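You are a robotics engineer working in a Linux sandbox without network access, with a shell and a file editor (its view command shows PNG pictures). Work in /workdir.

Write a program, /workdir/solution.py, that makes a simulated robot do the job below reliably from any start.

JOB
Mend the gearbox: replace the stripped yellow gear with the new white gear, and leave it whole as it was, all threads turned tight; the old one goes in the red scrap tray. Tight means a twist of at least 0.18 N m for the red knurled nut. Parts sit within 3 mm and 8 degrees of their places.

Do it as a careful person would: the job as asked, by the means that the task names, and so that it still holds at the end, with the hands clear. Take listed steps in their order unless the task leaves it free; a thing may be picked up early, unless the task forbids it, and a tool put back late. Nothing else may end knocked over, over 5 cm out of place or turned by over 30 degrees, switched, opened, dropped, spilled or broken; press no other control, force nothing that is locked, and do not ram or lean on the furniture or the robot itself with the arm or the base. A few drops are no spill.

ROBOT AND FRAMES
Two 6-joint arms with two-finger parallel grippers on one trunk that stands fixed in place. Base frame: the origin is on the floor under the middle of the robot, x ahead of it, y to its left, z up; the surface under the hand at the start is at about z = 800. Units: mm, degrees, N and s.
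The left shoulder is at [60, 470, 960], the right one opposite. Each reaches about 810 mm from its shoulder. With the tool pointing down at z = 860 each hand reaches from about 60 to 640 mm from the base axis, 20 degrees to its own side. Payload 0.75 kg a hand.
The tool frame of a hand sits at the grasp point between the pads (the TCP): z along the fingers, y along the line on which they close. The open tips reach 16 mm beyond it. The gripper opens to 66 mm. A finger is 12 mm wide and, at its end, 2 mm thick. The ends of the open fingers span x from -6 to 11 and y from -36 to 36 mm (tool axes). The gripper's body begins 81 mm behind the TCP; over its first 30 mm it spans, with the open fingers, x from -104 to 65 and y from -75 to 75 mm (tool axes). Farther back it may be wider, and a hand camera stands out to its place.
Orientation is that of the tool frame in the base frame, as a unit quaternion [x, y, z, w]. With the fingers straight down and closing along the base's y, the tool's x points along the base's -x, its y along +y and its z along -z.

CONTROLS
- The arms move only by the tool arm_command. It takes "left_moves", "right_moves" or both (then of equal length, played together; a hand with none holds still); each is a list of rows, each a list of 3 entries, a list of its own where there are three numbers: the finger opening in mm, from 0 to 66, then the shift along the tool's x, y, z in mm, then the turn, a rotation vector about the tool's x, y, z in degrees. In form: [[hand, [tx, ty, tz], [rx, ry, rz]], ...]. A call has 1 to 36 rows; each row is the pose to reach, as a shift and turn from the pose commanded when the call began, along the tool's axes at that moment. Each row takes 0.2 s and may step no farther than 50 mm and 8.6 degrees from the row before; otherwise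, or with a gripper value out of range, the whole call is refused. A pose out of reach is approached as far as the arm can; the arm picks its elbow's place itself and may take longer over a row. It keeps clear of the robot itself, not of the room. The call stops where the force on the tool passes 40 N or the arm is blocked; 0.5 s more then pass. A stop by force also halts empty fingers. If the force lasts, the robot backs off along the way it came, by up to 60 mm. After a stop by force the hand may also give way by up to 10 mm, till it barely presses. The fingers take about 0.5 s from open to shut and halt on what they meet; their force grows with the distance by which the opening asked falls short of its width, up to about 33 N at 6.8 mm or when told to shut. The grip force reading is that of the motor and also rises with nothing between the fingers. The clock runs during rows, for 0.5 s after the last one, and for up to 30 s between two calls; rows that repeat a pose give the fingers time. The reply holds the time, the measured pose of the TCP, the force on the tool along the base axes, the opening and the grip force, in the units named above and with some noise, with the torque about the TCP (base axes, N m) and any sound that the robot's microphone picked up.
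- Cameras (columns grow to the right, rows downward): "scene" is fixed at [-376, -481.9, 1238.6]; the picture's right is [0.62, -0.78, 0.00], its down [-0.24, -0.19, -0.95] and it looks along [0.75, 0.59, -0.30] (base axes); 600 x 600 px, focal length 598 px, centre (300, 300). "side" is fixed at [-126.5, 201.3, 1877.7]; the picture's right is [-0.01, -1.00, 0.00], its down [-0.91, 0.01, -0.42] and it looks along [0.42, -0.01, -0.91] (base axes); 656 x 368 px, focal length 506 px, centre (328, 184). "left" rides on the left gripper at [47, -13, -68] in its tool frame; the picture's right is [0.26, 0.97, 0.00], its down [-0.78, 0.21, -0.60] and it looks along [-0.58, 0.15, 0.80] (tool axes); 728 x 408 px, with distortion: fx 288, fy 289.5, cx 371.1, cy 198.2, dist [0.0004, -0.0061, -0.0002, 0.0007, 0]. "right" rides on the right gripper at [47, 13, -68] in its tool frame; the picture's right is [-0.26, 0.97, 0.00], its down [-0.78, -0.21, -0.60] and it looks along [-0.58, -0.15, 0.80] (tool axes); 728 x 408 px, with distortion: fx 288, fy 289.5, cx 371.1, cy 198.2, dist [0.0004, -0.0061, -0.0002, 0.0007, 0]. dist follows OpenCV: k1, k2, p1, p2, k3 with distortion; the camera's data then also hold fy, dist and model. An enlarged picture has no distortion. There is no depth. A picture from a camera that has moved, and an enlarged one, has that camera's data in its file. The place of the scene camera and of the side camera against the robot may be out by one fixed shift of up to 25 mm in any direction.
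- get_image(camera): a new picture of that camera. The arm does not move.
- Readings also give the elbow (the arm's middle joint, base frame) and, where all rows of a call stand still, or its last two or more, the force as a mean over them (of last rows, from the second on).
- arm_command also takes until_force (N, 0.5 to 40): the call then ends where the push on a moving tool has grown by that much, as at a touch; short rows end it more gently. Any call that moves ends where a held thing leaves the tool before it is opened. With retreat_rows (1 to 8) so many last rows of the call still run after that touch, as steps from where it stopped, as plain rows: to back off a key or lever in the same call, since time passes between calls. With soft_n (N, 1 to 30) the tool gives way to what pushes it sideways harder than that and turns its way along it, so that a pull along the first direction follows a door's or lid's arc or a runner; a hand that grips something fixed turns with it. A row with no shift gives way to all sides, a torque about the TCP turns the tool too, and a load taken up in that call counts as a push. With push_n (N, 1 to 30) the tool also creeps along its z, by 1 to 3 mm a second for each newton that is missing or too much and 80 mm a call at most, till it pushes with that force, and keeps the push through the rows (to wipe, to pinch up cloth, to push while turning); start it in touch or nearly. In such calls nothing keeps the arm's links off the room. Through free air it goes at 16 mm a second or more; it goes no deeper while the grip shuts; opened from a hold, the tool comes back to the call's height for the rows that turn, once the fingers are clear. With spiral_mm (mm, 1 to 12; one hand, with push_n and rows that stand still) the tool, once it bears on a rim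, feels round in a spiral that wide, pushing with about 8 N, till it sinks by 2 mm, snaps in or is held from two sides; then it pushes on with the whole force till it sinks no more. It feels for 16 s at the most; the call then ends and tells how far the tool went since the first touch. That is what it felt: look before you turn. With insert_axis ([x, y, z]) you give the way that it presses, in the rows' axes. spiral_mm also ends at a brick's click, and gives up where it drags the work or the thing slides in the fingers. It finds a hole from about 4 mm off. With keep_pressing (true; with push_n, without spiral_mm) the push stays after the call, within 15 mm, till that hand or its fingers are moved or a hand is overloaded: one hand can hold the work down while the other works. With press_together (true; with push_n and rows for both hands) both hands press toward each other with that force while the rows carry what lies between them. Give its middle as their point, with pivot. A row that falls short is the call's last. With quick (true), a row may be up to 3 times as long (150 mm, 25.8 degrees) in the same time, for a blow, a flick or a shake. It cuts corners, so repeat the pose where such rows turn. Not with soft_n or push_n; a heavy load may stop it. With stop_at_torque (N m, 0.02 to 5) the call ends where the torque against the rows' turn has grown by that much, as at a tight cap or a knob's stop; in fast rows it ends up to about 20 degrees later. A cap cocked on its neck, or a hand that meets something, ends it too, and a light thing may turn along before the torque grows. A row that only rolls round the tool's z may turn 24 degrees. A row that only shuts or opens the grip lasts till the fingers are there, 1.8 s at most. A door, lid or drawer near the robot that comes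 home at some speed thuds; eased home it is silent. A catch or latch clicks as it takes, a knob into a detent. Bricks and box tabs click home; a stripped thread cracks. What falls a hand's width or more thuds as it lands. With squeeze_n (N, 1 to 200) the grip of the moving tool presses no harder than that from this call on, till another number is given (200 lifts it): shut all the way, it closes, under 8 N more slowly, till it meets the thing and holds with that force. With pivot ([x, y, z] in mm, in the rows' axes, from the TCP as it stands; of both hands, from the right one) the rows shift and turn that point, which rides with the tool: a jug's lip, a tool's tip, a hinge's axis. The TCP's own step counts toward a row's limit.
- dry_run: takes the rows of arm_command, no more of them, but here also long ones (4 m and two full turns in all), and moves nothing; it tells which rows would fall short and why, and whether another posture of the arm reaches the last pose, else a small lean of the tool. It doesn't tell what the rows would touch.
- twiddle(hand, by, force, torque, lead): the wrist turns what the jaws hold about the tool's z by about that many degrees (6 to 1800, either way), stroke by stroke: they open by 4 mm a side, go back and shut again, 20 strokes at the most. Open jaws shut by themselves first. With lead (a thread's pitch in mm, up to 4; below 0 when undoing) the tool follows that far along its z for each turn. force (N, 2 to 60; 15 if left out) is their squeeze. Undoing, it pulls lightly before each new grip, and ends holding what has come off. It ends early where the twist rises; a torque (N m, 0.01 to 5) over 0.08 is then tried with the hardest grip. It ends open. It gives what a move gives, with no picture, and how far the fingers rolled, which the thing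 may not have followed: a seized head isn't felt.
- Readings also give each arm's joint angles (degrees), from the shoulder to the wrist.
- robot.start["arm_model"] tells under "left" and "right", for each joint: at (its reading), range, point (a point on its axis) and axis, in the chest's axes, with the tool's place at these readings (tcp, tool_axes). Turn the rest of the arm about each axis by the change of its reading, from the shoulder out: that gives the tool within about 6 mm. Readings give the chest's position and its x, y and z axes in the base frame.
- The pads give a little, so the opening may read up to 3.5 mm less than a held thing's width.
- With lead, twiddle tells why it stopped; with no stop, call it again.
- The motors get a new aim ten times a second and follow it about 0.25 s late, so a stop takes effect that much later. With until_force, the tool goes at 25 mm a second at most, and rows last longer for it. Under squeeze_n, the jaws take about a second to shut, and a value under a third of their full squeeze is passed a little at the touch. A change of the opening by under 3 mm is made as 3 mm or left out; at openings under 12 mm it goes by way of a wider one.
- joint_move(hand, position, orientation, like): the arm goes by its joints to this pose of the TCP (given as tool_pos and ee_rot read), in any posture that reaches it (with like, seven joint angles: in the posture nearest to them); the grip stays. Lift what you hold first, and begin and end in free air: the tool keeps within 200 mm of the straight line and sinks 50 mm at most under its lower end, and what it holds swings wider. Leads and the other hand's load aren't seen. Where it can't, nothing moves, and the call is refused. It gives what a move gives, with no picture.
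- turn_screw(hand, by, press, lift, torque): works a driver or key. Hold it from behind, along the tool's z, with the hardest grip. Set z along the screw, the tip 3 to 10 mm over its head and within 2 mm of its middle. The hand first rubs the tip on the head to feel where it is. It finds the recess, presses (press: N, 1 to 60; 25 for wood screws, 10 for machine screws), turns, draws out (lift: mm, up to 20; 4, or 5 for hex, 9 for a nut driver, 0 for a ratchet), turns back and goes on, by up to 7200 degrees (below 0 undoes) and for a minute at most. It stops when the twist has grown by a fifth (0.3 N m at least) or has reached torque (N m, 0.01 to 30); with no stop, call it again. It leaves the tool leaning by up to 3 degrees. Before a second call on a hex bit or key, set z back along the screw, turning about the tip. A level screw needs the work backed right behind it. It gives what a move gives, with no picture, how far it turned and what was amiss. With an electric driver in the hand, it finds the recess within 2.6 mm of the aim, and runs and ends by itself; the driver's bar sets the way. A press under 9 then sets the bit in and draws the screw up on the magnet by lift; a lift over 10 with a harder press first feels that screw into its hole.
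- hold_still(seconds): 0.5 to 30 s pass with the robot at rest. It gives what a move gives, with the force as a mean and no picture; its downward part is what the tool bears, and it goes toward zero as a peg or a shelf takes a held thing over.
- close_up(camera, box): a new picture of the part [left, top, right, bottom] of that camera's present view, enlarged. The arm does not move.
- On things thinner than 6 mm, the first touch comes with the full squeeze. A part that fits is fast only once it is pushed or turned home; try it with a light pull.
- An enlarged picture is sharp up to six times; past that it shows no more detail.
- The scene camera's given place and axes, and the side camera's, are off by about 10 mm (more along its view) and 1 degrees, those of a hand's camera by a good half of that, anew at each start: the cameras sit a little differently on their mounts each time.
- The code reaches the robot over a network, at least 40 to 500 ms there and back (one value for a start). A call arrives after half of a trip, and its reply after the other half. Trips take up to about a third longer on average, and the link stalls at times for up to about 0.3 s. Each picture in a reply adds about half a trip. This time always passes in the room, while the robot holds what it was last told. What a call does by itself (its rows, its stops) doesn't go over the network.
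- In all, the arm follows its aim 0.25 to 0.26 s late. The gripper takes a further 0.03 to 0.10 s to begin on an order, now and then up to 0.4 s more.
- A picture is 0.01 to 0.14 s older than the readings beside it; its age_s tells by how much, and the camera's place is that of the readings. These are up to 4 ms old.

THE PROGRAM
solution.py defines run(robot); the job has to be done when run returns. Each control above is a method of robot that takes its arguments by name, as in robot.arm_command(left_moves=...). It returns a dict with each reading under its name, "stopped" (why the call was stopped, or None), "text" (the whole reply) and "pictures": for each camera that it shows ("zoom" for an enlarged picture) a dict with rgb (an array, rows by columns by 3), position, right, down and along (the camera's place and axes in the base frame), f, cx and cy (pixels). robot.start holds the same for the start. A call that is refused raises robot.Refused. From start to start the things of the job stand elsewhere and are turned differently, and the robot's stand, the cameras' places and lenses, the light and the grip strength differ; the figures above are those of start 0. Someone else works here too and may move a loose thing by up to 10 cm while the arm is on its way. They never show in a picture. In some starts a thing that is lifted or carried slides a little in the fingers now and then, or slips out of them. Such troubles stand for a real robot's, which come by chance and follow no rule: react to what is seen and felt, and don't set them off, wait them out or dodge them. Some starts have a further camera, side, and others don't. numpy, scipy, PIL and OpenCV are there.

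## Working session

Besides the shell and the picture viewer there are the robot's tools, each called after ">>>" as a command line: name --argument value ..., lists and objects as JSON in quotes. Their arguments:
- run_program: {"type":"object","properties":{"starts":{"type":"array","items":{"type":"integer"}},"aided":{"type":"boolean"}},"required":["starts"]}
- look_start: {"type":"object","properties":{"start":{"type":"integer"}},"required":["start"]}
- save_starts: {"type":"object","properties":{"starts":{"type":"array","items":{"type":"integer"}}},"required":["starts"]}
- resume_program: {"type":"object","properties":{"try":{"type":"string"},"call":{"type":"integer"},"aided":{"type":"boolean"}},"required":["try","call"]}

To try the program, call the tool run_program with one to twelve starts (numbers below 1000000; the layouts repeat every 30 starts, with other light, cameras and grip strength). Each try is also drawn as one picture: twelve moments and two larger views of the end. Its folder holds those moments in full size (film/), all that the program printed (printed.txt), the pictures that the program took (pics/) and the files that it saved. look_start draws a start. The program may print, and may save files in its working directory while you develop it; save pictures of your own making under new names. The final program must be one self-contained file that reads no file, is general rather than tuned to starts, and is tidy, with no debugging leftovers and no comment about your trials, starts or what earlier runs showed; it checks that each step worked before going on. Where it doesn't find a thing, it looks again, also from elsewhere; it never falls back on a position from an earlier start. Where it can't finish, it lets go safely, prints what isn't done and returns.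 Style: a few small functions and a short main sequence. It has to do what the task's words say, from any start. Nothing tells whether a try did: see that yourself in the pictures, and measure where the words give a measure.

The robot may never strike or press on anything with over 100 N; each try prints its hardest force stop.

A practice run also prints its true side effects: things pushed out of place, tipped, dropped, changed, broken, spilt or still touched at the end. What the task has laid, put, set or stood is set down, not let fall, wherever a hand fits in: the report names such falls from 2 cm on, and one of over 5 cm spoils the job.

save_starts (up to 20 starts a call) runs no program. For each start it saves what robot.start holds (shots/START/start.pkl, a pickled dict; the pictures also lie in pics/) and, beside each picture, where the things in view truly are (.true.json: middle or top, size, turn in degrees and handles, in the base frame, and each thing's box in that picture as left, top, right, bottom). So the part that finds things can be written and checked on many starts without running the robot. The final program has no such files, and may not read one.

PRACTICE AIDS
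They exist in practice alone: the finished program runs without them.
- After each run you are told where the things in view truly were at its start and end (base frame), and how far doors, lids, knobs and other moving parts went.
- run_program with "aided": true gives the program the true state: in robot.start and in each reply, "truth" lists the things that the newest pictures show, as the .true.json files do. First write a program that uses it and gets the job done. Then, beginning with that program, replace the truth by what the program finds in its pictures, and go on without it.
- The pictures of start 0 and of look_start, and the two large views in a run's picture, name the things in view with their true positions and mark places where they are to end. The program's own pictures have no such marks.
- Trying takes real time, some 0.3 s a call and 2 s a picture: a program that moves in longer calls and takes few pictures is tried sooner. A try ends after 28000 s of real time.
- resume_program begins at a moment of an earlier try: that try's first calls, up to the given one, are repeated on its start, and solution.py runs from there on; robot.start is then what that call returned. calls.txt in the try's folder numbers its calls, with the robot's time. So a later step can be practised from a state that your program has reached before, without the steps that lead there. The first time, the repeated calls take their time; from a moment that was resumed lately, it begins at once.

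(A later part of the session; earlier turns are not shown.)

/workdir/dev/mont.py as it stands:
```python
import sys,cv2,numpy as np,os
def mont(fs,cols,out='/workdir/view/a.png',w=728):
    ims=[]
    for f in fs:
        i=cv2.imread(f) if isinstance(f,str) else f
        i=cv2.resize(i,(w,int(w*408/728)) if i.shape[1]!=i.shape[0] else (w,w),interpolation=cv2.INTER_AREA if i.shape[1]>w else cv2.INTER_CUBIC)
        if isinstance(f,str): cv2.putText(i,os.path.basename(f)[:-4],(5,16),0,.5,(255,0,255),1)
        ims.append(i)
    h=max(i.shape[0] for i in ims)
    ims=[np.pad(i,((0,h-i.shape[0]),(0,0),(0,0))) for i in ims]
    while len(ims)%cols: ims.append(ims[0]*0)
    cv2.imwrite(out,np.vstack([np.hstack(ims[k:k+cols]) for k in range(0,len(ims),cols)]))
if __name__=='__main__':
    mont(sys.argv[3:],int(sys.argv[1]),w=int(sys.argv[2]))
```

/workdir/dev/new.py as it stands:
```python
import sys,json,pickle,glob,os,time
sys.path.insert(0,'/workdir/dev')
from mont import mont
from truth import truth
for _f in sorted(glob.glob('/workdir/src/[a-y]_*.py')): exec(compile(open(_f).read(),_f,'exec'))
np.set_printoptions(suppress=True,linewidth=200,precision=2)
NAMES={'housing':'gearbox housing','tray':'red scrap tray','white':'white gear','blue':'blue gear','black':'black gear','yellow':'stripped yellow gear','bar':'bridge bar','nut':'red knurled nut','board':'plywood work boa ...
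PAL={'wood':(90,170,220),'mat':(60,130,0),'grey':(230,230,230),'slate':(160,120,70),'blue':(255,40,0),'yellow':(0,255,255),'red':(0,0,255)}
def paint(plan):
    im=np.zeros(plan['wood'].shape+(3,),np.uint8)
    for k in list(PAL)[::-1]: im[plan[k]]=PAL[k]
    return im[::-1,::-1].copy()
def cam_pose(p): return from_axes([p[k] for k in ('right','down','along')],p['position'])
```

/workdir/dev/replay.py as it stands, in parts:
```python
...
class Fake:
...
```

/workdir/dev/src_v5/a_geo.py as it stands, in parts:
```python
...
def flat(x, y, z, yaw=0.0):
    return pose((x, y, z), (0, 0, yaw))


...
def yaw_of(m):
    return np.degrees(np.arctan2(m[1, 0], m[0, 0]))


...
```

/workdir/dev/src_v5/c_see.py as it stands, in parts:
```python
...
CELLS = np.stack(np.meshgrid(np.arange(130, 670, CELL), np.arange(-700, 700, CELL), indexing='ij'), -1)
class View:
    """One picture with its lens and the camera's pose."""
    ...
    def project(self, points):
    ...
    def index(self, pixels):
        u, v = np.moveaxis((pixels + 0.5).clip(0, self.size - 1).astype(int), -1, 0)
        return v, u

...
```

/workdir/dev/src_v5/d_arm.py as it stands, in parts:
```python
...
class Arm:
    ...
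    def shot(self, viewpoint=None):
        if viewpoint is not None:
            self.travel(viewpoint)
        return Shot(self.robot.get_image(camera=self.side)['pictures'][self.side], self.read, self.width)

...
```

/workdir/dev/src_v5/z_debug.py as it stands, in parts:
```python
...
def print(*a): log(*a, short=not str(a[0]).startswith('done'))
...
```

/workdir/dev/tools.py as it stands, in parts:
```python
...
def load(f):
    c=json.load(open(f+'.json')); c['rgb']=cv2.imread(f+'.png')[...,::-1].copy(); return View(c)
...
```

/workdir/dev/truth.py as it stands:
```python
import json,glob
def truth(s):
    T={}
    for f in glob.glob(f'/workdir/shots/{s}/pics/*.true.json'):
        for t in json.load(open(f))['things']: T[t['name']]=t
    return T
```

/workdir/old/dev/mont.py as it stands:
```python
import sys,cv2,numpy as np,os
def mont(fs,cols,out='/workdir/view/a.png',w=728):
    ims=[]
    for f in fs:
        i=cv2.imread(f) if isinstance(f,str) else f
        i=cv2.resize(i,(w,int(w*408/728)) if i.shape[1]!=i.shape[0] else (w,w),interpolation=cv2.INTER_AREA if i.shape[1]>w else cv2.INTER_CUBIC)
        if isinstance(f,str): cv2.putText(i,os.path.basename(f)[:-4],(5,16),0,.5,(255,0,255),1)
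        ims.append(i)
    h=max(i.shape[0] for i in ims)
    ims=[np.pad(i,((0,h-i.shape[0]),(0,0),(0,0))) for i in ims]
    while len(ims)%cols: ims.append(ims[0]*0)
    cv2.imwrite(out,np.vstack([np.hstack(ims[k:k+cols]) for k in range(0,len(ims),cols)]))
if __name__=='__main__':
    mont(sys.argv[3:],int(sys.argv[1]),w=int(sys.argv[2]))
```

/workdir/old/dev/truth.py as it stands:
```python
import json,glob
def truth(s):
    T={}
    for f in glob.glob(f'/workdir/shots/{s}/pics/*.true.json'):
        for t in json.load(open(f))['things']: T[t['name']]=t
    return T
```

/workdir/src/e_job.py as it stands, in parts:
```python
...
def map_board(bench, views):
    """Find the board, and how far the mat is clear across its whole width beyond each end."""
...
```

>>> run_program --starts '[15,16,17,18,19,21,22,23,24,25,27,29]' --aided true

```text
start 15: the program ran to its end; ended at 835 s after 345 calls; force stops 0; side effects: none; picture: runs/023_start15/film.png
truly, at the start (base frame, mm): gearbox housing middle [336.0, 135.0, 854.0], turned -94.0 degrees; black gear middle [338.0, 165.0, 853.0], turned -94.0 degrees; white gear middle [434.0, 131.0, 818.0], turned 151.0 degrees; blue gear middle [334.0, 105.0, 871.0], turned -94.0 degrees; bridge bar middle [336.0, 135.0, 886.0], turned -94.0 degrees; red knurled nut middle [336.0, 135.0, 898.0], turned -94.0 degrees; stripped yellow gear middle [336.0, 135.0, 862.0], turned -94.0 degrees; scrap top [362.0, -100.0, 813.0], turned -90.0 degrees; red scrap tray middle [362.0, -100.0, 820.0], turned -90.0 degrees; plywood work board middle [342.0, 140.0, 804.0], turned -90.0 degrees; super glue tube middle [549.0, -148.0, 805.0], turned 118.0 degrees; super glue tube cap middle [576.0, -134.0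, 806.0], turned 118.0 degrees; black cross connector middle [578.0, -12.0, 810.0], turned -74.0 degrees; blue motor shaft middle [590.0, 264.0, 835.0], turned to 0.0 degrees (shut 0.0, open 360.0); pencil middle [575.0, -275.0, 804.0], turned -76.0 degrees; blue turntable motor middle [607.0, 278.0, 817.0], turned 38.0 degrees
truly, at the end (base frame, mm): gearbox housing middle [333.0, 135.0, 854.0], turned -96.0 degrees; black gear middle [336.0, 165.0, 853.0], turned -96.0 degrees; white gear middle [333.0, 135.0, 862.0], turned -97.0 degrees; blue gear middle [329.0, 105.0, 871.0], turned -97.0 degrees; bridge bar middle [333.0, 135.0, 886.0], turned -97.0 degrees; red knurled nut middle [333.0, 135.0, 898.0], turned 127.0 degrees; stripped yellow gear middle [379.0, -100.0, 822.0], turned 133.0 degrees; scrap top [362.0, -100.0, 813.0], turned -90.0 degrees; gearbox leaflet middle [329.0, 693.0, 933.0], turned -86.0 degrees; plywood work board middle [342.0, 140.0, 804.0], turned -90.0 degrees; small cardboard offcut middle [542.0, -409.0, 802.0], turned 1.0 degrees; red scrap tray middle [362.0, -100.0, 820.0], turned -90.0 degrees; big cardboard offcut middle [545.0, 469.0, 802.0], turned -88.0 degrees
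truly, parts that move: blue motor shaft turns from 0 (shut) to 360 (open) degrees: 0 at the start, 0 to 0 on the way, 0 at the end; right turn button turns from 0 (shut) to 90 (open) degrees: -0 at the start, -0 to -0 on the way, -0 at the end
248   MISSING None [('take', 999), ('reach_round', 991)]
345  calls 345 pictures 105 real 1286 s cpu 128

start 16: the program ran to its end; ended at 902 s after 359 calls; force stops 0; side effects: none; picture: runs/023_start16/film.png
truly, at the start (base frame, mm): gearbox housing middle [391.0, -62.0, 854.0], turned -118.0 degrees; black gear middle [406.0, -35.0, 853.0], turned -118.0 degrees; white gear middle [343.0, 182.0, 818.0], turned 104.0 degrees; blue gear middle [377.0, -88.0, 871.0], turned -118.0 degrees; bridge bar middle [391.0, -62.0, 886.0], turned -118.0 degrees; red knurled nut middle [391.0, -62.0, 898.0], turned -118.0 degrees; stripped yellow gear middle [391.0, -62.0, 862.0], turned -118.0 degrees; scrap top [405.0, -240.0, 813.0], turned -90.0 degrees; plywood work board middle [385.0, 0.0, 804.0], turned -90.0 degrees; red scrap tray middle [405.0, -240.0, 820.0], turned -90.0 degrees; blue motor shaft middle [640.0, 114.0, 835.0], turned to 0.0 degrees (shut 0.0, open 360.0); super glue tube middle [599.0, -298.0, 805.0], turned 118.0 degrees; black cross connector middle [628.0, -162.0, 810.0], turned -74.0 degrees; blue turntable motor middle [657.0, 127.0, 817.0], turned 38.0 degrees; super glue tube cap middle [626.0, -284.0, 806.0], turned 118.0 degrees
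truly, at the end (base frame, mm): gearbox housing middle [394.0, -65.0, 854.0], turned -122.0 degrees; black gear middle [409.0, -39.0, 853.0], turned -122.0 degrees; white gear middle [393.0, -65.0, 862.0], turned -48.0 degrees; blue gear middle [378.0, -90.0, 871.0], turned 69.0 degrees; bridge bar middle [393.0, -64.0, 886.0], turned -122.0 degrees; red knurled nut middle [394.0, -65.0, 898.0], turned -153.0 degrees; stripped yellow gear middle [398.0, -236.0, 822.0], turned -133.0 degrees; scrap top [405.0, -240.0, 813.0], turned -90.0 degrees; gearbox leaflet middle [387.0, 550.0, 933.0], turned -89.0 degrees; red scrap tray middle [405.0, -240.0, 820.0], turned -90.0 degrees
truly, parts that move: blue motor shaft turns from 0 (shut) to 360 (open) degrees: 0 at the start, 0 to 0 on the way, 0 at the end
359  calls 359 pictures 103 real 1348 s cpu 126

start 17: the program ran to its end; ended at 1015 s after 380 calls; force stops 0; side effects: none; picture: runs/023_start17/film.png
truly, at the start (base frame, mm): gearbox housing middle [366.0, -18.0, 854.0], turned -94.0 degrees; black gear middle [369.0, 12.0, 853.0], turned -94.0 degrees; white gear middle [316.0, 169.0, 818.0], turned -86.0 degrees; blue gear middle [364.0, -48.0, 871.0], turned -94.0 degrees; bridge bar middle [366.0, -18.0, 886.0], turned -94.0 degrees; red knurled nut middle [366.0, -18.0, 898.0], turned -94.0 degrees; stripped yellow gear middle [366.0, -18.0, 862.0], turned -94.0 degrees; scrap top [348.0, -258.0, 813.0], turned -92.0 degrees; red scrap tray middle [348.0, -258.0, 820.0], turned -92.0 degrees; plywood work board middle [335.0, -18.0, 804.0], turned -92.0 degrees; super glue tube middle [549.0, -248.0, 805.0], turned 118.0 degrees; super glue tube cap middle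 [576.0, -234.0, 806.0], turned 118.0 degrees; black cross connector middle [578.0, -112.0, 810.0], turned -74.0 degrees; blue motor shaft middle [590.0, 164.0, 835.0], turned to 0.0 degrees (shut 0.0, open 360.0); pencil middle [575.0, -375.0, 804.0], turned -76.0 degrees; blue turntable motor middle [607.0, 177.0, 817.0], turned 38.0 degrees
truly, at the end (base frame, mm): gearbox housing middle [366.0, -18.0, 854.0], turned -94.0 degrees; black gear middle [368.0, 12.0, 853.0], turned -94.0 degrees; white gear middle [366.0, -18.0, 862.0], turned 116.0 degrees; blue gear middle [364.0, -48.0, 871.0], turned -94.0 degrees; bridge bar middle [366.0, -18.0, 886.0], turned -94.0 degrees; red knurled nut middle [366.0, -18.0, 898.0], turned -93.0 degrees; stripped yellow gear middle [349.0, -251.0, 822.0], turned -141.0 degrees; scrap top [345.0, -254.0, 813.0], turned -92.0 degrees; gearbox leaflet middle [349.0, 570.0, 933.0], turned -90.0 degrees; red scrap tray middle [345.0, -254.0, 820.0], turned -92.0 degrees; big cardboard offcut middle [545.0, 369.0, 802.0], turned -88.0 degrees; small cardboard offcut middle [541.0, -509.0, 802.0], turned 1.0 degrees
truly, parts that move: blue motor shaft turns from 0 (shut) to 360 (open) degrees: 0 at the start, 0 to 0 on the way, 0 at the end
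380  calls 380 pictures 101 real 1398 s cpu 136

start 18: the program ran to its end; ended at 858 s after 362 calls; force stops 0; side effects: none; picture: runs/023_start18/film.png
truly, at the start (base frame, mm): gearbox housing middle [358.0, 38.0, 854.0], turned -84.0 degrees; black gear middle [355.0, 68.0, 853.0], turned -84.0 degrees; white gear middle [317.0, 235.0, 818.0], turned 147.0 degrees; blue gear middle [361.0, 9.0, 871.0], turned -84.0 degrees; bridge bar middle [358.0, 38.0, 886.0], turned -84.0 degrees; red knurled nut middle [358.0, 38.0, 898.0], turned -84.0 degrees; stripped yellow gear middle [358.0, 38.0, 862.0], turned -84.0 degrees; scrap top [409.0, -179.0, 813.0], turned -91.0 degrees; red scrap tray middle [409.0, -179.0, 820.0], turned -91.0 degrees; plywood work board middle [391.0, 61.0, 804.0], turned -91.0 degrees; black cross connector middle [628.0, -112.0, 810.0], turned -74.0 degrees; super glue tube middle [599.0, -248.0, 805.0], turned 118.0 degrees; super glue tube cap middle [626.0, -234.0, 806.0], turned 118.0 degrees; blue motor shaft middle [640.0, 164.0, 835.0], turned to 0.0 degrees (shut 0.0, open 360.0); cardboard disc middle [699.0, 51.0, 804.0], turned -90.0 degrees
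truly, at the end (base frame, mm): gearbox housing middle [357.0, 38.0, 854.0], turned -84.0 degrees; black gear middle [354.0, 68.0, 853.0], turned -84.0 degrees; white gear middle [358.0, 38.0, 862.0], turned -114.0 degrees; blue gear middle [361.0, 8.0, 871.0], turned -84.0 degrees; bridge bar middle [357.0, 39.0, 886.0], turned -84.0 degrees; red knurled nut middle [357.0, 38.0, 898.0], turned -148.0 degrees; stripped yellow gear middle [414.0, -177.0, 822.0], turned 80.0 degrees; scrap top [409.0, -179.0, 813.0], turned -91.0 degrees; gearbox leaflet middle [378.0, 605.0, 933.0], turned -87.0 degrees; red scrap tray middle [409.0, -179.0, 820.0], turned -91.0 degrees
truly, parts that move: blue motor shaft turns from 0 (shut) to 360 (open) degrees: 0 at the start, 0 to 0 on the way, 0 at the end; right turn button turns from 0 (shut) to 90 (open) degrees: -0 at the start, -0 to -0 on the way, -0 at the end
362  calls 362 pictures 101 real 1287 s cpu 122

start 19: the program ran to its end; ended at 876 s after 371 calls; force stops 0; side effects: none; picture: runs/023_start19/film.png
truly, at the start (base frame, mm): gearbox housing middle [364.0, 27.0, 854.0], turned -102.0 degrees; black gear middle [371.0, 56.0, 853.0], turned -102.0 degrees; white gear middle [422.0, 171.0, 818.0], turned -176.0 degrees; blue gear middle [358.0, -2.0, 871.0], turned -102.0 degrees; bridge bar middle [364.0, 27.0, 886.0], turned -102.0 degrees; red knurled nut middle [364.0, 27.0, 898.0], turned -102.0 degrees; stripped yellow gear middle [364.0, 27.0, 862.0], turned -102.0 degrees; scrap top [411.0, -185.0, 813.0], turned -89.0 degrees; red scrap tray middle [411.0, -185.0, 820.0], turned -89.0 degrees; plywood work board middle [388.0, 54.0, 804.0], turned -89.0 degrees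; super glue tube middle [599.0, -198.0, 805.0], turned 118.0 degrees; super glue tube cap middle [626.0, -184.0, 806.0], turned 118.0 degrees; black cross connector middle [628.0, -62.0, 810.0], turned -74.0 degrees; blue motor shaft middle [640.0, 214.0, 835.0], turned to 0.0 degrees (shut 0.0, open 360.0); pencil middle [625.0, -325.0, 804.0], turned -76.0 degrees; blue turntable motor middle [657.0, 228.0, 817.0], turned 38.0 degrees
truly, at the end (base frame, mm): gearbox housing middle [365.0, 27.0, 854.0], turned -103.0 degrees; black gear middle [372.0, 56.0, 853.0], turned -103.0 degrees; white gear middle [365.0, 26.0, 862.0], turned 18.0 degrees; blue gear middle [359.0, -2.0, 871.0], turned -102.0 degrees; bridge bar middle [365.0, 27.0, 886.0], turned -103.0 degrees; red knurled nut middle [365.0, 27.0, 898.0], turned 135.0 degrees; stripped yellow gear middle [413.0, -186.0, 822.0], turned -131.0 degrees; scrap top [411.0, -185.0, 813.0], turned -89.0 degrees; gearbox leaflet middle [374.0, 659.0, 933.0], turned -89.0 degrees; red scrap tray middle [411.0, -185.0, 820.0], turned -89.0 degrees
truly, parts that move: blue motor shaft turns from 0 (shut) to 360 (open) degrees: 0 at the start, 0 to 0 on the way, 0 at the end; glue stick in the gun slides from 0 (shut) to 72 (open) mm: 0 at the start, 0 to 0 on the way, 0 at the end
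371  calls 371 pictures 101 real 1308 s cpu 134

start 21: the program ran to its end; ended at 898 s after 342 calls; force stops 0; side effects: none; picture: runs/023_start21/film.png
truly, at the start (base frame, mm): gearbox housing middle [357.0, -149.0, 854.0], turned -75.0 degrees; black gear middle [349.0, -120.0, 853.0], turned -75.0 degrees; white gear middle [331.0, 35.0, 818.0], turned 46.0 degrees; blue gear middle [365.0, -178.0, 871.0], turned -75.0 degrees; bridge bar middle [357.0, -149.0, 886.0], turned -75.0 degrees; red knurled nut middle [357.0, -149.0, 898.0], turned -75.0 degrees; stripped yellow gear middle [357.0, -149.0, 862.0], turned -75.0 degrees; scrap top [353.0, -329.0, 813.0], turned -90.0 degrees; plywood work board middle [335.0, -89.0, 804.0], turned -90.0 degrees; blue motor shaft middle [590.0, 64.0, 835.0], turned to 0.0 degrees (shut 0.0, open 360.0); red scrap tray middle [353.0, -329.0, 820.0], turned -90.0 degrees; blue turntable motor middle [607.0, 78.0, 817.0], turned 38.0 degrees; cardboard disc middle [649.0, -49.0, 804.0], turned -90.0 degrees; big cardboard offcut middle [545.0, 269.0, 802.0], turned -88.0 degrees; black cross connector middle [578.0, -212.0, 810.0], turned -74.0 degrees; super glue tube middle [549.0, -348.0, 805.0], turned 118.0 degrees
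truly, at the end (base frame, mm): gearbox housing middle [357.0, -149.0, 854.0], turned -75.0 degrees; black gear middle [350.0, -120.0, 853.0], turned -75.0 degrees; white gear middle [358.0, -148.0, 862.0], turned 135.0 degrees; blue gear middle [365.0, -177.0, 871.0], turned -75.0 degrees; bridge bar middle [357.0, -148.0, 886.0], turned -75.0 degrees; red knurled nut middle [357.0, -149.0, 898.0], turned -139.0 degrees; stripped yellow gear middle [356.0, -332.0, 822.0], turned -76.0 degrees; scrap top [353.0, -329.0, 813.0], turned -90.0 degrees; gearbox leaflet middle [319.0, 494.0, 933.0], turned -91.0 degrees; red scrap tray middle [353.0, -329.0, 820.0], turned -90.0 degrees; big cardboard offcut middle [545.0, 269.0, 802.0], turned -88.0 degrees; plywood work board middle [335.0, -88.0, 804.0], turned -90.0 degrees; super glue tube middle [549.0, -348.0, 805.0], turned 118.0 degrees
truly, parts that move: blue motor shaft turns from 0 (shut) to 360 (open) degrees: 0 at the start, 0 to 0 on the way, 0 at the end
342  calls 342 pictures 101 real 1329 s cpu 123

start 22: the program ran to its end; ended at 563 s after 207 calls; force stops 0; side effects: none; picture: runs/023_start22/film.png
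truly, at the start (base frame, mm): gearbox housing middle [343.0, -88.0, 854.0], turned -78.0 degrees; black gear middle [337.0, -59.0, 853.0], turned -78.0 degrees; white gear middle [302.0, 179.0, 818.0], turned -39.0 degrees; blue gear middle [349.0, -117.0, 871.0], turned -78.0 degrees; bridge bar middle [343.0, -88.0, 886.0], turned -78.0 degrees; red knurled nut middle [343.0, -88.0, 898.0], turned -78.0 degrees; stripped yellow gear middle [343.0, -88.0, 862.0], turned -78.0 degrees; scrap top [469.0, -94.0, 813.0], turned 91.0 degrees; plywood work board middle [374.0, -29.0, 804.0], turned -89.0 degrees; red scrap tray middle [469.0, -94.0, 820.0], turned 91.0 degrees; blue motor shaft middle [640.0, 114.0, 835.0], turned to 0.0 degrees (shut 0.0, open 360.0); blue turntable motor middle [657.0, 127.0, 817.0], turned 38.0 degrees; super glue tube middle [599.0, -298.0, 805.0], turned 118.0 degrees; black cross connector middle [628.0, -162.0, 810.0], turned -74.0 degrees; super glue tube cap middle [626.0, -284.0, 806.0], turned 118.0 degrees; big cardboard offcut middle [595.0, 319.0, 802.0], turned -88.0 degrees
truly, at the end (base frame, mm): gearbox housing middle [343.0, -88.0, 854.0], turned -78.0 degrees; black gear middle [338.0, -58.0, 853.0], turned -78.0 degrees; white gear middle [302.0, 179.0, 818.0], turned -39.0 degrees; blue gear middle [350.0, -117.0, 871.0], turned -78.0 degrees; bridge bar middle [289.0, -156.0, 820.0], turned -58.0 degrees; red knurled nut middle [318.0, -249.0, 817.0], turned -47.0 degrees; stripped yellow gear middle [344.0, -88.0, 862.0], turned -78.0 degrees; scrap top [469.0, -94.0, 813.0], turned 91.0 degrees; gearbox leaflet middle [383.0, 523.0, 933.0], turned -88.0 degrees
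truly, parts that move: blue motor shaft turns from 0 (shut) to 360 (open) degrees: 0 at the start, 0 to 0 on the way, 0 at the end; glue stick in the gun slides from 0 (shut) to 72 (open) mm: 0 at the start, 0 to 0 on the way, 0 at the end; glue gun trigger slides from 0 (shut) to 11 (open) mm: -0 at the start, -0 to -0 on the way, -0 at the end
114   STOPPED stopped in row 7 (right hand): the held thing left the tool; the commanded pose is now the measu
114   MISSING bar [('send', 555), ('command', 548)]
179   MISSING bar [('take', 999), ('reach_round', 989)]
205  stopped: no hand can bring the bar to a free spot. Not done: put the bar aside; put the blue gear aside; 
207  calls 207 pictures 68 real 923 s cpu 135

start 23: the program ran to its end; ended at 901 s after 366 calls; force stops 0; side effects: none; picture: runs/023_start23/film.png
truly, at the start (base frame, mm): gearbox housing middle [342.0, 62.0, 854.0], turned -96.0 degrees; black gear middle [345.0, 92.0, 853.0], turned -96.0 degrees; white gear middle [249.0, 270.0, 818.0], turned 1.0 degrees; blue gear middle [339.0, 33.0, 871.0], turned -96.0 degrees; bridge bar middle [342.0, 62.0, 886.0], turned -96.0 degrees; red knurled nut middle [342.0, 62.0, 898.0], turned -96.0 degrees; stripped yellow gear middle [342.0, 62.0, 862.0], turned -96.0 degrees; scrap top [345.0, -157.0, 813.0], turned -89.0 degrees; red scrap tray middle [345.0, -157.0, 820.0], turned -89.0 degrees; plywood work board middle [321.0, 83.0, 804.0], turned -89.0 degrees; super glue tube middle [549.0, -198.0, 805.0], turned 118.0 degrees; black cross connector middle [578.0, -62.0, 810.0], turned -74.0 degrees; super glue tube cap middle [576.0, -184.0, 806.0], turned 118.0 degrees; pencil middle [575.0, -325.0, 804.0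], turned -76.0 degrees; middle black plastic scrap middle [685.0, -188.0, 801.0], turned -115.0 degrees; cardboard disc middle [649.0, 101.0, 804.0], turned -90.0 degrees
truly, at the end (base frame, mm): gearbox housing middle [340.0, 63.0, 854.0], turned -98.0 degrees; black gear middle [344.0, 92.0, 853.0], turned -98.0 degrees; white gear middle [339.0, 63.0, 862.0], turned 141.0 degrees; blue gear middle [335.0, 33.0, 871.0], turned -99.0 degrees; bridge bar middle [339.0, 62.0, 886.0], turned -99.0 degrees; red knurled nut middle [340.0, 63.0, 898.0], turned -150.0 degrees; stripped yellow gear middle [347.0, -161.0, 822.0], turned -78.0 degrees; scrap top [340.0, -157.0, 813.0], turned -89.0 degrees; gearbox leaflet middle [322.0, 613.0, 933.0], turned -88.0 degrees; red scrap tray middle [340.0, -157.0, 820.0], turned -89.0 degrees; big cardboard offcut middle [545.0, 419.0, 802.0], turned -88.0 degrees; small cardboard offcut middle [542.0, -459.0, 802.0], turned 1.0 degrees; plywood work board middle [322.0, 83.0, 804.0], turned -89.0 degrees
truly, parts that move: blue motor shaft turns from 0 (shut) to 360 (open) degrees: 0 at the start, 0 to 0 on the way, 0 at the end
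250   MISSING nut [('take', 999), ('reach_round', 989)]
366  calls 366 pictures 109 real 1354 s cpu 138

start 24: the program ran to its end; ended at 308 s after 106 calls; force stops 0; side effects: none; picture: runs/023_start24/film.png
truly, at the start (base frame, mm): gearbox housing middle [390.0, -93.0, 854.0], turned -90.0 degrees; black gear middle [390.0, -63.0, 853.0], turned -90.0 degrees; white gear middle [416.0, 199.0, 818.0], turned -178.0 degrees; blue gear middle [390.0, -123.0, 871.0], turned -90.0 degrees; bridge bar middle [390.0, -93.0, 886.0], turned -90.0 degrees; red knurled nut middle [390.0, -93.0, 898.0], turned -90.0 degrees; stripped yellow gear middle [390.0, -93.0, 862.0], turned -90.0 degrees; scrap top [442.0, -245.0, 813.0], turned -91.0 degrees; plywood work board middle [428.0, -4.0, 804.0], turned -91.0 degrees; red scrap tray middle [442.0, -245.0, 820.0], turned -91.0 degrees; super glue tube middle [649.0, -248.0, 805.0], turned 118.0 degrees
truly, at the end (base frame, mm): gearbox housing middle [390.0, -92.0, 854.0], turned -90.0 degrees; black gear middle [390.0, -62.0, 853.0], turned -90.0 degrees; white gear middle [416.0, 199.0, 818.0], turned -178.0 degrees; blue gear middle [390.0, -122.0, 871.0], turned -90.0 degrees; bridge bar middle [390.0, -92.0, 886.0], turned -90.0 degrees; red knurled nut middle [480.0, -120.0, 817.0], turned 34.0 degrees; stripped yellow gear middle [390.0, -92.0, 862.0], turned -90.0 degrees; scrap top [442.0, -245.0, 813.0], turned -91.0 degrees; gearbox leaflet middle [433.0, 601.0, 933.0], turned -90.0 degrees; red scrap tray middle [442.0, -245.0, 820.0], turned -91.0 degrees
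truly, parts that move: blue motor shaft turns from 0 (shut) to 360 (open) degrees: 0 at the start, 0 to 0 on the way, 0 at the end
103  stopped: no hand can bring the bar to a free spot. Not done: put the bar aside; put the blue gear aside; 
106  calls 106 pictures 36 real 656 s cpu 81

start 25: the program ran to its end; ended at 1053 s after 416 calls; force stops 0; side effects: none; picture: runs/023_start25/film.png
truly, at the start (base frame, mm): gearbox housing middle [367.0, -2.0, 854.0], turned -108.0 degrees; black gear middle [377.0, 27.0, 853.0], turned -108.0 degrees; white gear middle [380.0, 232.0, 818.0], turned -86.0 degrees; blue gear middle [358.0, -30.0, 871.0], turned -108.0 degrees; bridge bar middle [367.0, -2.0, 886.0], turned -108.0 degrees; red knurled nut middle [367.0, -2.0, 898.0], turned -108.0 degrees; stripped yellow gear middle [367.0, -2.0, 862.0], turned -108.0 degrees; scrap top [411.0, -230.0, 813.0], turned -88.0 degrees; red scrap tray middle [411.0, -230.0, 820.0], turned -88.0 degrees; plywood work board middle [384.0, 9.0, 804.0], turned -88.0 degrees; black cross connector middle [628.0, -162.0, 810.0], turned -74.0 degrees; blue motor shaft middle [640.0, 114.0, 835.0], turned to 0.0 degrees (shut 0.0, open 360.0); super glue tube middle [599.0, -298.0, 805.0], turned 118.0 degrees; super glue tube cap middle [626.0, -284.0, 806.0], turned 118.0 degrees; blue turntable motor middle [657.0, 127.0, 817.0], turned 38.0 degrees; big cardboard offcut middle [595.0, 319.0, 802.0], turned -88.0 degrees
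truly, at the end (base frame, mm): gearbox housing middle [364.0, -1.0, 854.0], turned -107.0 degrees; black gear middle [373.0, 27.0, 853.0], turned -107.0 degrees; white gear middle [364.0, -1.0, 862.0], turned 75.0 degrees; blue gear middle [355.0, -29.0, 871.0], turned -107.0 degrees; bridge bar middle [363.0, -2.0, 886.0], turned -107.0 degrees; red knurled nut middle [364.0, -1.0, 898.0], turned -108.0 degrees; stripped yellow gear middle [414.0, -226.0, 822.0], turned -130.0 degrees; scrap top [410.0, -229.0, 813.0], turned -88.0 degrees; gearbox leaflet middle [392.0, 545.0, 933.0], turned -89.0 degrees; red scrap tray middle [410.0, -229.0, 820.0], turned -88.0 degrees
truly, parts that move: blue motor shaft turns from 0 (shut) to 360 (open) degrees: 0 at the start, 0 to 0 on the way, 0 at the end
183   MISSING None [('take', 999), ('reach_round', 991)]
228   MISSING None [('slip_on', 1075)]
416  calls 416 pictures 117 real 1490 s cpu 168

start 27: the program ran to its end; ended at 964 s after 366 calls; force stops 0; side effects: none; picture: runs/023_start27/film.png
truly, at the start (base frame, mm): gearbox housing middle [366.0, -27.0, 854.0], turned -84.0 degrees; black gear middle [362.0, 3.0, 853.0], turned -84.0 degrees; white gear middle [472.0, -30.0, 818.0], turned -152.0 degrees; blue gear middle [369.0, -56.0, 871.0], turned -84.0 degrees; bridge bar middle [366.0, -27.0, 886.0], turned -84.0 degrees; red knurled nut middle [366.0, -27.0, 898.0], turned -84.0 degrees; stripped yellow gear middle [366.0, -27.0, 862.0], turned -84.0 degrees; scrap top [389.0, -248.0, 813.0], turned -93.0 degrees; plywood work board middle [381.0, -8.0, 804.0], turned -93.0 degrees; red scrap tray middle [389.0, -248.0, 820.0], turned -93.0 degrees; blue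 motor shaft middle [640.0, 114.0, 835.0], turned to 0.0 degrees (shut 0.0, open 360.0); blue turntable motor middle [657.0, 127.0, 817.0], turned 38.0 degrees; big cardboard offcut middle [595.0, 319.0, 802.0], turned -88.0 degrees; super glue tube middle [599.0, -298.0, 805.0], turned 118.0 degrees; cardboard disc middle [699.0, 1.0, 804.0], turned -90.0 degrees; black cross connector middle [628.0, -162.0, 810.0], turned -74.0 degrees
truly, at the end (base frame, mm): gearbox housing middle [366.0, -26.0, 854.0], turned -84.0 degrees; black gear middle [362.0, 4.0, 853.0], turned -84.0 degrees; white gear middle [365.0, -26.0, 862.0], turned -115.0 degrees; blue gear middle [369.0, -56.0, 871.0], turned -83.0 degrees; bridge bar middle [365.0, -27.0, 886.0], turned -84.0 degrees; red knurled nut middle [366.0, -26.0, 898.0], turned -122.0 degrees; stripped yellow gear middle [390.0, -246.0, 822.0], turned -106.0 degrees; scrap top [390.0, -248.0, 813.0], turned -93.0 degrees; gearbox leaflet middle [376.0, 553.0, 933.0], turned -92.0 degrees; red scrap tray middle [390.0, -248.0, 820.0], turned -93.0 degrees
truly, parts that move: blue motor shaft turns from 0 (shut) to 360 (open) degrees: 0 at the start, 0 to 0 on the way, 0 at the end; right turn button turns from 0 (shut) to 90 (open) degrees: -0 at the start, -0 to -0 on the way, -0 at the end
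366  calls 366 pictures 101 real 1399 s cpu 132

start 29: the program ran to its end; ended at 853 s after 356 calls; force stops 0; side effects: none; picture: runs/023_start29/film.png
truly, at the start (base frame, mm): gearbox housing middle [317.0, -34.0, 854.0], turned -92.0 degrees; black gear middle [319.0, -4.0, 853.0], turned -92.0 degrees; white gear middle [423.0, 11.0, 818.0], turned -89.0 degrees; blue gear middle [316.0, -64.0, 871.0], turned -92.0 degrees; bridge bar middle [317.0, -34.0, 886.0], turned -92.0 degrees; red knurled nut middle [317.0, -34.0, 898.0], turned -92.0 degrees; stripped yellow gear middle [317.0, -34.0, 862.0], turned -92.0 degrees; scrap top [358.0, -206.0, 813.0], turned -90.0 degrees; red scrap tray middle [358.0, -206.0, 820.0], turned -90.0 degrees; plywood work board middle [338.0, 34.0, 804.0], turned -90.0 degrees; super glue tube middle [549.0, -248.0, 805.0], turned 118.0 degrees; super glue tube cap middle [576.0, -234.0, 806.0], turned 118.0 degrees; pencil middle [575.0, -375.0, 804.0], turned -76.0 degrees; black cross connector middle [578.0, -112.0, 810.0], turned -74.0 degrees; blue motor shaft middle [590.0, 164.0, 835.0], turned to 0.0 degrees (shut 0.0, open 360.0); small cardboard offcut middle [542.0, -509.0, 802.0], turned 1.0 degrees
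truly, at the end (base frame, mm): gearbox housing middle [317.0, -33.0, 854.0], turned -93.0 degrees; black gear middle [318.0, -3.0, 853.0], turned -93.0 degrees; white gear middle [317.0, -32.0, 862.0], turned -153.0 degrees; blue gear middle [316.0, -63.0, 871.0], turned -93.0 degrees; bridge bar middle [318.0, -32.0, 886.0], turned -92.0 degrees; red knurled nut middle [317.0, -33.0, 898.0], turned -96.0 degrees; stripped yellow gear middle [355.0, -202.0, 822.0], turned -107.0 degrees; scrap top [355.0, -205.0, 813.0], turned -90.0 degrees; gearbox leaflet middle [340.0, 592.0, 933.0], turned -87.0 degrees; red scrap tray middle [355.0, -205.0, 820.0], turned -90.0 degrees; big cardboard offcut middle [545.0, 369.0, 802.0], turned -88.0 degrees; small cardboard offcut middle [542.0, -509.0, 802.0], turned 1.0 degrees
truly, parts that move: blue motor shaft turns from 0 (shut) to 360 (open) degrees: 0 at the start, 0 to 0 on the way, 0 at the end
356  calls 356 pictures 101 real 1298 s cpu 136
```

```bash
cd /workdir; cp -r src dev/src_v5; grep -hE "survey|take|set_down|release|stopped" runs/023_start24/log.txt | cut -c1-260; echo; awk '$1>=106' runs/023_start22/log.txt | grep -v candidates | cut -c1-150 | head -50; for s in 15 23 25; do grep -B4 -A3 MISSING runs/023_start$s/log.txt | cut -c1-140; echo; done
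```

```text
 28  survey -> board (426.0 24.0 809.0 y87.3 t0.0) ends [-315, 385] housing (389.7 -93.0 809.0 y-90.7 t0.0)T(390 -93 809 y-90 t0 @28) tray (436.0 -242.0 809.0 y88.0 t0.0)T(442 -245 809 y-91 t0 @28) white (426.0 218.0 809.0 y0.0 t0.0)T(416 199 809 y-178 t0 @28)
 93  set_down nut ground (479.3 -121.6 809.0 y87.3 t0.0)
100   release -> (480.9 -121.3 808.8 y-92.9 t0.3)
103  stopped: no hand can bring the bar to a free spot. Not done: put the bar aside; put the blue gear aside; scrap the yellow gear; fit the white gear; refit the blue gear; refit the bar; put the nut on; tighten the nut

106   find -> box 0.97 (342.0 -85.1 809.1 y-78.1 t0.6) d[-0.3  0.1  0.1]
106   level -> right lean [0.2 0.7 4.8] rise 0.2
106   find -> bar 0.99 (343.3 -85.0 880.8 y-78.1 t0.0) d[ 0.   0.1 -0.2]
106   check_mounted -> bar -0.2 T(344 -88 881 y-78 t0 @106) T(343 -88 809 y-78 t0 @106)
109   reach_round -> part (343.3 -85.1 881.0 y-78.1 t0.0) tool (342.7 -82.1 897.2 y-78.1 t0.1) T(344 -88 881 y-78 t0 @109)
111   move err [-1.1 -1.7 -3.3 -0.6  0.3  0.1] F[-1.3 -2.9 -2.4] M0.06 w21.8 slack 98
112  take -> F[2.5 4.2 0.2] M-0.01 w21.8
112  set_down bar ground (378.0 -367.0 800.0 y-179.3 t0.0)
114   STOPPED stopped in row 7 (right hand): the held thing left the tool; the commanded pose is now the measured one
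114   MISSING bar [('send', 555), ('command', 548)]
114  hunt bar
122   spots grey 0.40[ 220 -124   98]
122   find -> bar 0.32 (214.8 -129.2 814.8 y-83.6 t0.3) d[-5.2 -5.2  5.8]
122   look_at -> bar False (359.7 -204.8 809.0 y-82.6 t0.0) T(289 -156 809 y-58 t90 @122)
124   spots grey 0.34[198  96  60]
124   find -> bar 0.25 (196.5 95.5 818.4 y-124.0 t0.0) d[-1.5 -0.5  9.4]
124   look_at -> bar False (359.7 -204.8 809.0 y-82.6 t0.0) T(289 -156 809 y-58 t90 @124)
130   spots grey 0.30[336 -58  70]
130   find -> bar 0.30 (340.8 -55.4 816.3 y-112.3 t0.3) d[4.8 2.6 7.3]
130   look_at -> bar False (359.7 -204.8 809.0 y-82.6 t0.0) T(289 -156 809 y-58 t90 @130)
138   spots grey
138   look_at -> bar False (359.7 -204.8 809.0 y-82.6 t0.0) T(289 -156 809 y-58 t90 @138)
140   spots grey 0.70[ 230 -506   91]
140   find -> bar 0.47 (224.9 -511.6 798.6 y-89.6 t0.5) d[ -5.1  -5.6 -10.4]
140   look_at -> bar False (359.7 -204.8 809.0 y-82.6 t0.0) T(289 -156 809 y-58 t90 @140)
146   spots grey 0.32[334 -56  70]
146   find -> bar 0.32 (341.0 -58.4 818.3 y-113.7 t0.0) d[ 7.  -2.4  9.3]
146   look_at -> bar False (359.7 -204.8 809.0 y-82.6 t0.0) T(289 -156 809 y-58 t90 @146)
152   spots grey
152   look_at -> bar False (359.7 -204.8 809.0 y-82.6 t0.0) T(289 -156 809 y-58 t90 @152)
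158   spots grey 0.56[ 220 -386  101]
158   find -> bar 0.41 (218.9 -390.7 800.9 y-83.0 t0.3) d[-1.1 -4.7 -8.1]
158   look_at -> bar False (359.7 -204.8 809.0 y-82.6 t0.0) T(289 -156 809 y-58 t90 @158)
160   spots grey
160   look_at -> bar False (359.7 -204.8 809.0 y-82.6 t0.0) T(289 -156 809 y-58 t90 @160)
168   spots grey
168   look_at -> bar False (359.7 -204.8 809.0 y-82.6 t0.0) T(289 -156 809 y-58 t90 @168)
174   spots grey 0.95[ 210 -284   91]
174   find -> bar 0.63 (215.1 -281.9 797.7 y-90.8 t0.1) d[  5.1   2.1 -11.3]
174   look_at -> bar True (215.1 -281.9 797.7 y-90.8 t0.0) T(289 -156 809 y-58 t90 @174)
174  hunt -> (215.1 -281.9 797.7 y-90.8 t0.0)T(289 -156 809 y-58 t90 @174)
174  take bar right tool (215.2 -278.9 814.7 y-90.8 t0.0) T(289 -156 809 y-58 t90 @174)
179   spots grey 0.54[ 234 -176   91] 0.48[ 154 -286  156]
179   find -> bar 0.33 (235.2 -170.4 805.3 y-89.0 t0.3) d[1.2 5.6 7.6]
179   find -> bar 0.19 (154.1 -290.9 795.5 y-19.1 t0.2) d[ 0.1 -4.9 -2.2]
179   MISSING bar [('take', 999), ('reach_round', 989)]
179  hunt bar
185   spots grey 0.73[ 228 -482   91]
185   find -> bar 0.45 (221.5 -485.1 798.3 y-89.0 t0.1) d[ -6.5  -3.1 -10.7]
185   look_at -> bar False (215.1 -281.9 797.7 y-90.8 t0.0) T(289 -156 809 y-58 t90 @185)
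244   spots red 1.28[276 274   0]
245   find -> nut 0.97 (275.6 273.9 808.0 y59.3 t0.1) d[-0.4 -0.1  0.3]
247   spots red 1.06[378 272   0]
248   find -> nut 0.95 (376.7 272.2 808.7 y65.7 t0.8) d[-1.3  0.2  0.7]
248   MISSING None [('take', 999), ('reach_round', 991)]
248  take nut left tool (376.7 272.2 828.2 y65.7 t0.0) T(378 268 809 y121 t0 @248)
251   spots red 1.24[378 266   0]
252   find -> nut 0.92 (377.0 267.7 807.8 y79.4 t0.2) d[-1.   1.7 -0.9]

245  take nut left tool (255.0 28.0 828.6 y149.5 t0.0) T(255 25 809 y-79 t0 @245)
247   spots red 1.29[254  28   0]
248   find -> nut 0.94 (253.3 27.9 809.2 y163.9 t0.1) d[-0.7 -0.1  0.1]
250   spots red
250   MISSING nut [('take', 999), ('reach_round', 989)]
250  hunt nut
253   candidates -> nut 1.28[256 -52   0] 0.80[ 350 -196    0] 0.77[ 294 -114    0]
256   spots red 1.28[258 -52   0]

179   spots grey 1.29[384 236   0] 0.61[298 198   0] 0.43[300 162   0]
180   find -> white 0.86 (382.5 235.6 809.7 y18.5 t0.2) d[-1.5 -0.4  0.7]
182   spots grey 1.26[448 274   0] 0.34[304 202   0]
183   find -> white 0.92 (448.0 274.0 810.0 y12.7 t0.3) d[ 0.  -0.   0.3]
183   MISSING None [('take', 999), ('reach_round', 991)]
183  take white left tool (447.8 268.0 825.3 y87.7 t15.0) T(444 273 809 y-91 t0 @183)
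186   spots grey 1.29[452 276   0] 0.50[474 352   0]
187   find -> white 0.86 (451.5 275.3 813.2 y-16.3 t1.2) d[-0.5 -0.7  3.2]
--
224    move err [ 1.5 -1.5  6.9 -0.5 -0.1 -0.1] F[-2.3  1.5  7.2] M0.09 w42.9 slack 93
225    release -> (419.6 188.3 812.2 y60.7 t1.1)
227    spots grey 1.29[422 198   0]
228    find -> white 0.92 (421.3 198.1 811.6 y82.9 t1.2) d[-0.7  0.1  2.3]
228   MISSING None [('slip_on', 1075)]
228  take white left tool (424.1 197.0 828.1 y157.9 t0.0) T(419 194 809 y-21 t0 @228)
231   spots grey 1.29[422 196   0]
232   find -> white 0.90 (423.2 196.4 811.7 y53.5 t0.5) d[1.2 0.4 0.2]
```

```bash
cd /workdir/dev && cat > m1.py <<'E'
# dump survey views of runs -> sv_START.pkl
from replay import *
run=sys.argv[1]; src=sys.argv[2]
for start in sys.argv[3:]:
    G=dict()
    for f in sorted(glob.glob(src+'/*.py')): exec(compile(open(f).read(),f,'exec'),G)
    fake=Fake(run,start); G['DBG']['hook']=lambda *a:None; G['DBG']['quiet']=True
    f0=G['map_board']; out=[]
    def mb(b,views):
        out.append([({k:v for k,v in v.shot.picture.items() if k!='rgb'},v.at,v.wood,np.packbits(v.clear)) for v in views])
        f0(b,views)
        if len(out)==3: raise EOFError
    G['map_board']=mb
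    try: G['run'](fake)
    except EOFError as e: pass
    pickle.dump(out,open(f'/workdir/dev/sv_{start}.pkl','wb'))
E
export OMP_NUM_THREADS=1 OPENBLAS_NUM_THREADS=1; (python m1.py 23 src_v5 15 16 17 18 19 21 22 23 24 25 27 29 & python m1.py 21 src_v3 1 3 5 6 7 8 9 10 11 12 13 14; wait); cat > m2.py <<'E'
from new import *
def views_of(s,k=2):
    vs=[]
    for pic,at,wood,clear in pickle.load(open(f'/workdir/dev/sv_{s}.pkl','rb'))[k]:
        v=View({**pic,'rgb':cv2.imread(pic['file'])[...,::-1].copy()},at,wood); v.clear=np.unpackbits(clear)[:v.clear.size].reshape(v.clear.shape); vs.append(v)
    return vs
STARTS=[1,3,5,6,7,8,9,10,11,12,13,14,15,16,17,18,19,21,22,23,24,25,27,29]
if __name__=='__main__':
    class B: pass
    for s in STARTS:
        b=B(); map_board(b,views_of(s)); T=truth(s); t=T[NAMES['board']]
        d=(inv(flat(*t['centre'][:2],809,t['yaw']+180))@b.board); lf=T.get('gearbox leaflet')
        print(s,'along %.0f across %.0f yaw %.1f'%(d[0,3],d[1,3],yaw_of(d)),b.ends,'leaflet',lf and round(lf['centre'][1]-210-b.board[1,3]))
E
python m2.py
```

```text
Still running in the background as job /tmp/bash_jobs.1000/b8f55f4540ec (pid 6348).
```

```bash
cat /tmp/bash_jobs.1000/b8f55f4540ec/stdout /tmp/bash_jobs.1000/b8f55f4540ec/stderr; cd /workdir/dev && cat > m3.py <<'E'
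from m2 import *
ims=[]
col={'wood':(120,180,220),'mat':(60,140,40),'grey':(220,220,220),'slate':(130,110,70),'blue':(200,60,20),'yellow':(0,220,255),'red':(30,30,220)}
for s in map(int,sys.argv[1:]):
    vs=views_of(s); P=np.dstack([CELLS,np.full(CELLS.shape[:2],809)])
    for group in (vs[:3],vs[3:]):
        im=np.zeros(CELLS.shape[:2]+(3,),np.uint8)
        for v in group[::-1]:
            at=v.index(v.project(P)); ok=v.clear[at]>0; im[ok]=v.rgb[at][ok][:,::-1]
        ims.append(im[::-1,::-1].copy())
mont(ims,2)
E
python m3.py 24 22
```

```text
1 along 1 across 1 yaw 0.3 [-685, 325] leaflet None
3 along 1 across 8 yaw -1.7 [-685, 325] leaflet None
5 along -7 across 5 yaw 0.0 [-665, 315] leaflet None
6 along 8 across -1 yaw 0.7 [-315, 395] leaflet 384
7 along 2 across 8 yaw 0.7 [-655, 325] leaflet None
8 along 7 across -0 yaw 0.7 [-315, 365] leaflet None
9 along -3 across 23 yaw -1.7 [-645, 315] leaflet None
10 along -1 across -3 yaw 0.0 [-685, 345] leaflet None
11 along -3 across 9 yaw -2.0 [-595, 355] leaflet None
12 along -1 across 5 yaw 1.0 [-565, 355] leaflet None
13 along 5 across 5 yaw -1.0 [-685, 345] leaflet None
14 along 2 across 0 yaw 1.3 [-595, 335] leaflet None
15 along 2 across 2 yaw 0.7 [-685, 345] leaflet None
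16 along -2 across 7 yaw 0.0 [-635, 335] leaflet None
17 along 10 across -1 yaw -0.0 [-595, 355] leaflet None
18 along 17 across 5 yaw -1.0 [-315, 315] leaflet None
19 along -4 across 6 yaw -1.0 [-685, 395] leaflet None
21 along -1 across 9 yaw 2.7 [-315, 365] leaflet None
22 along 3 across -0 yaw -0.3 [-585, 335] leaflet None
23 along -1 across 7 yaw -1.0 [-645, 325] leaflet None
24 along 28 across 2 yaw -1.7 [-315, 385] leaflet None
25 along 3 across 8 yaw -0.7 [-685, 325] leaflet None
27 along -4 across -1 yaw -0.3 [-595, 355] leaflet None
29 along 8 across -4 yaw 0.0 [-665, 345] leaflet None
```

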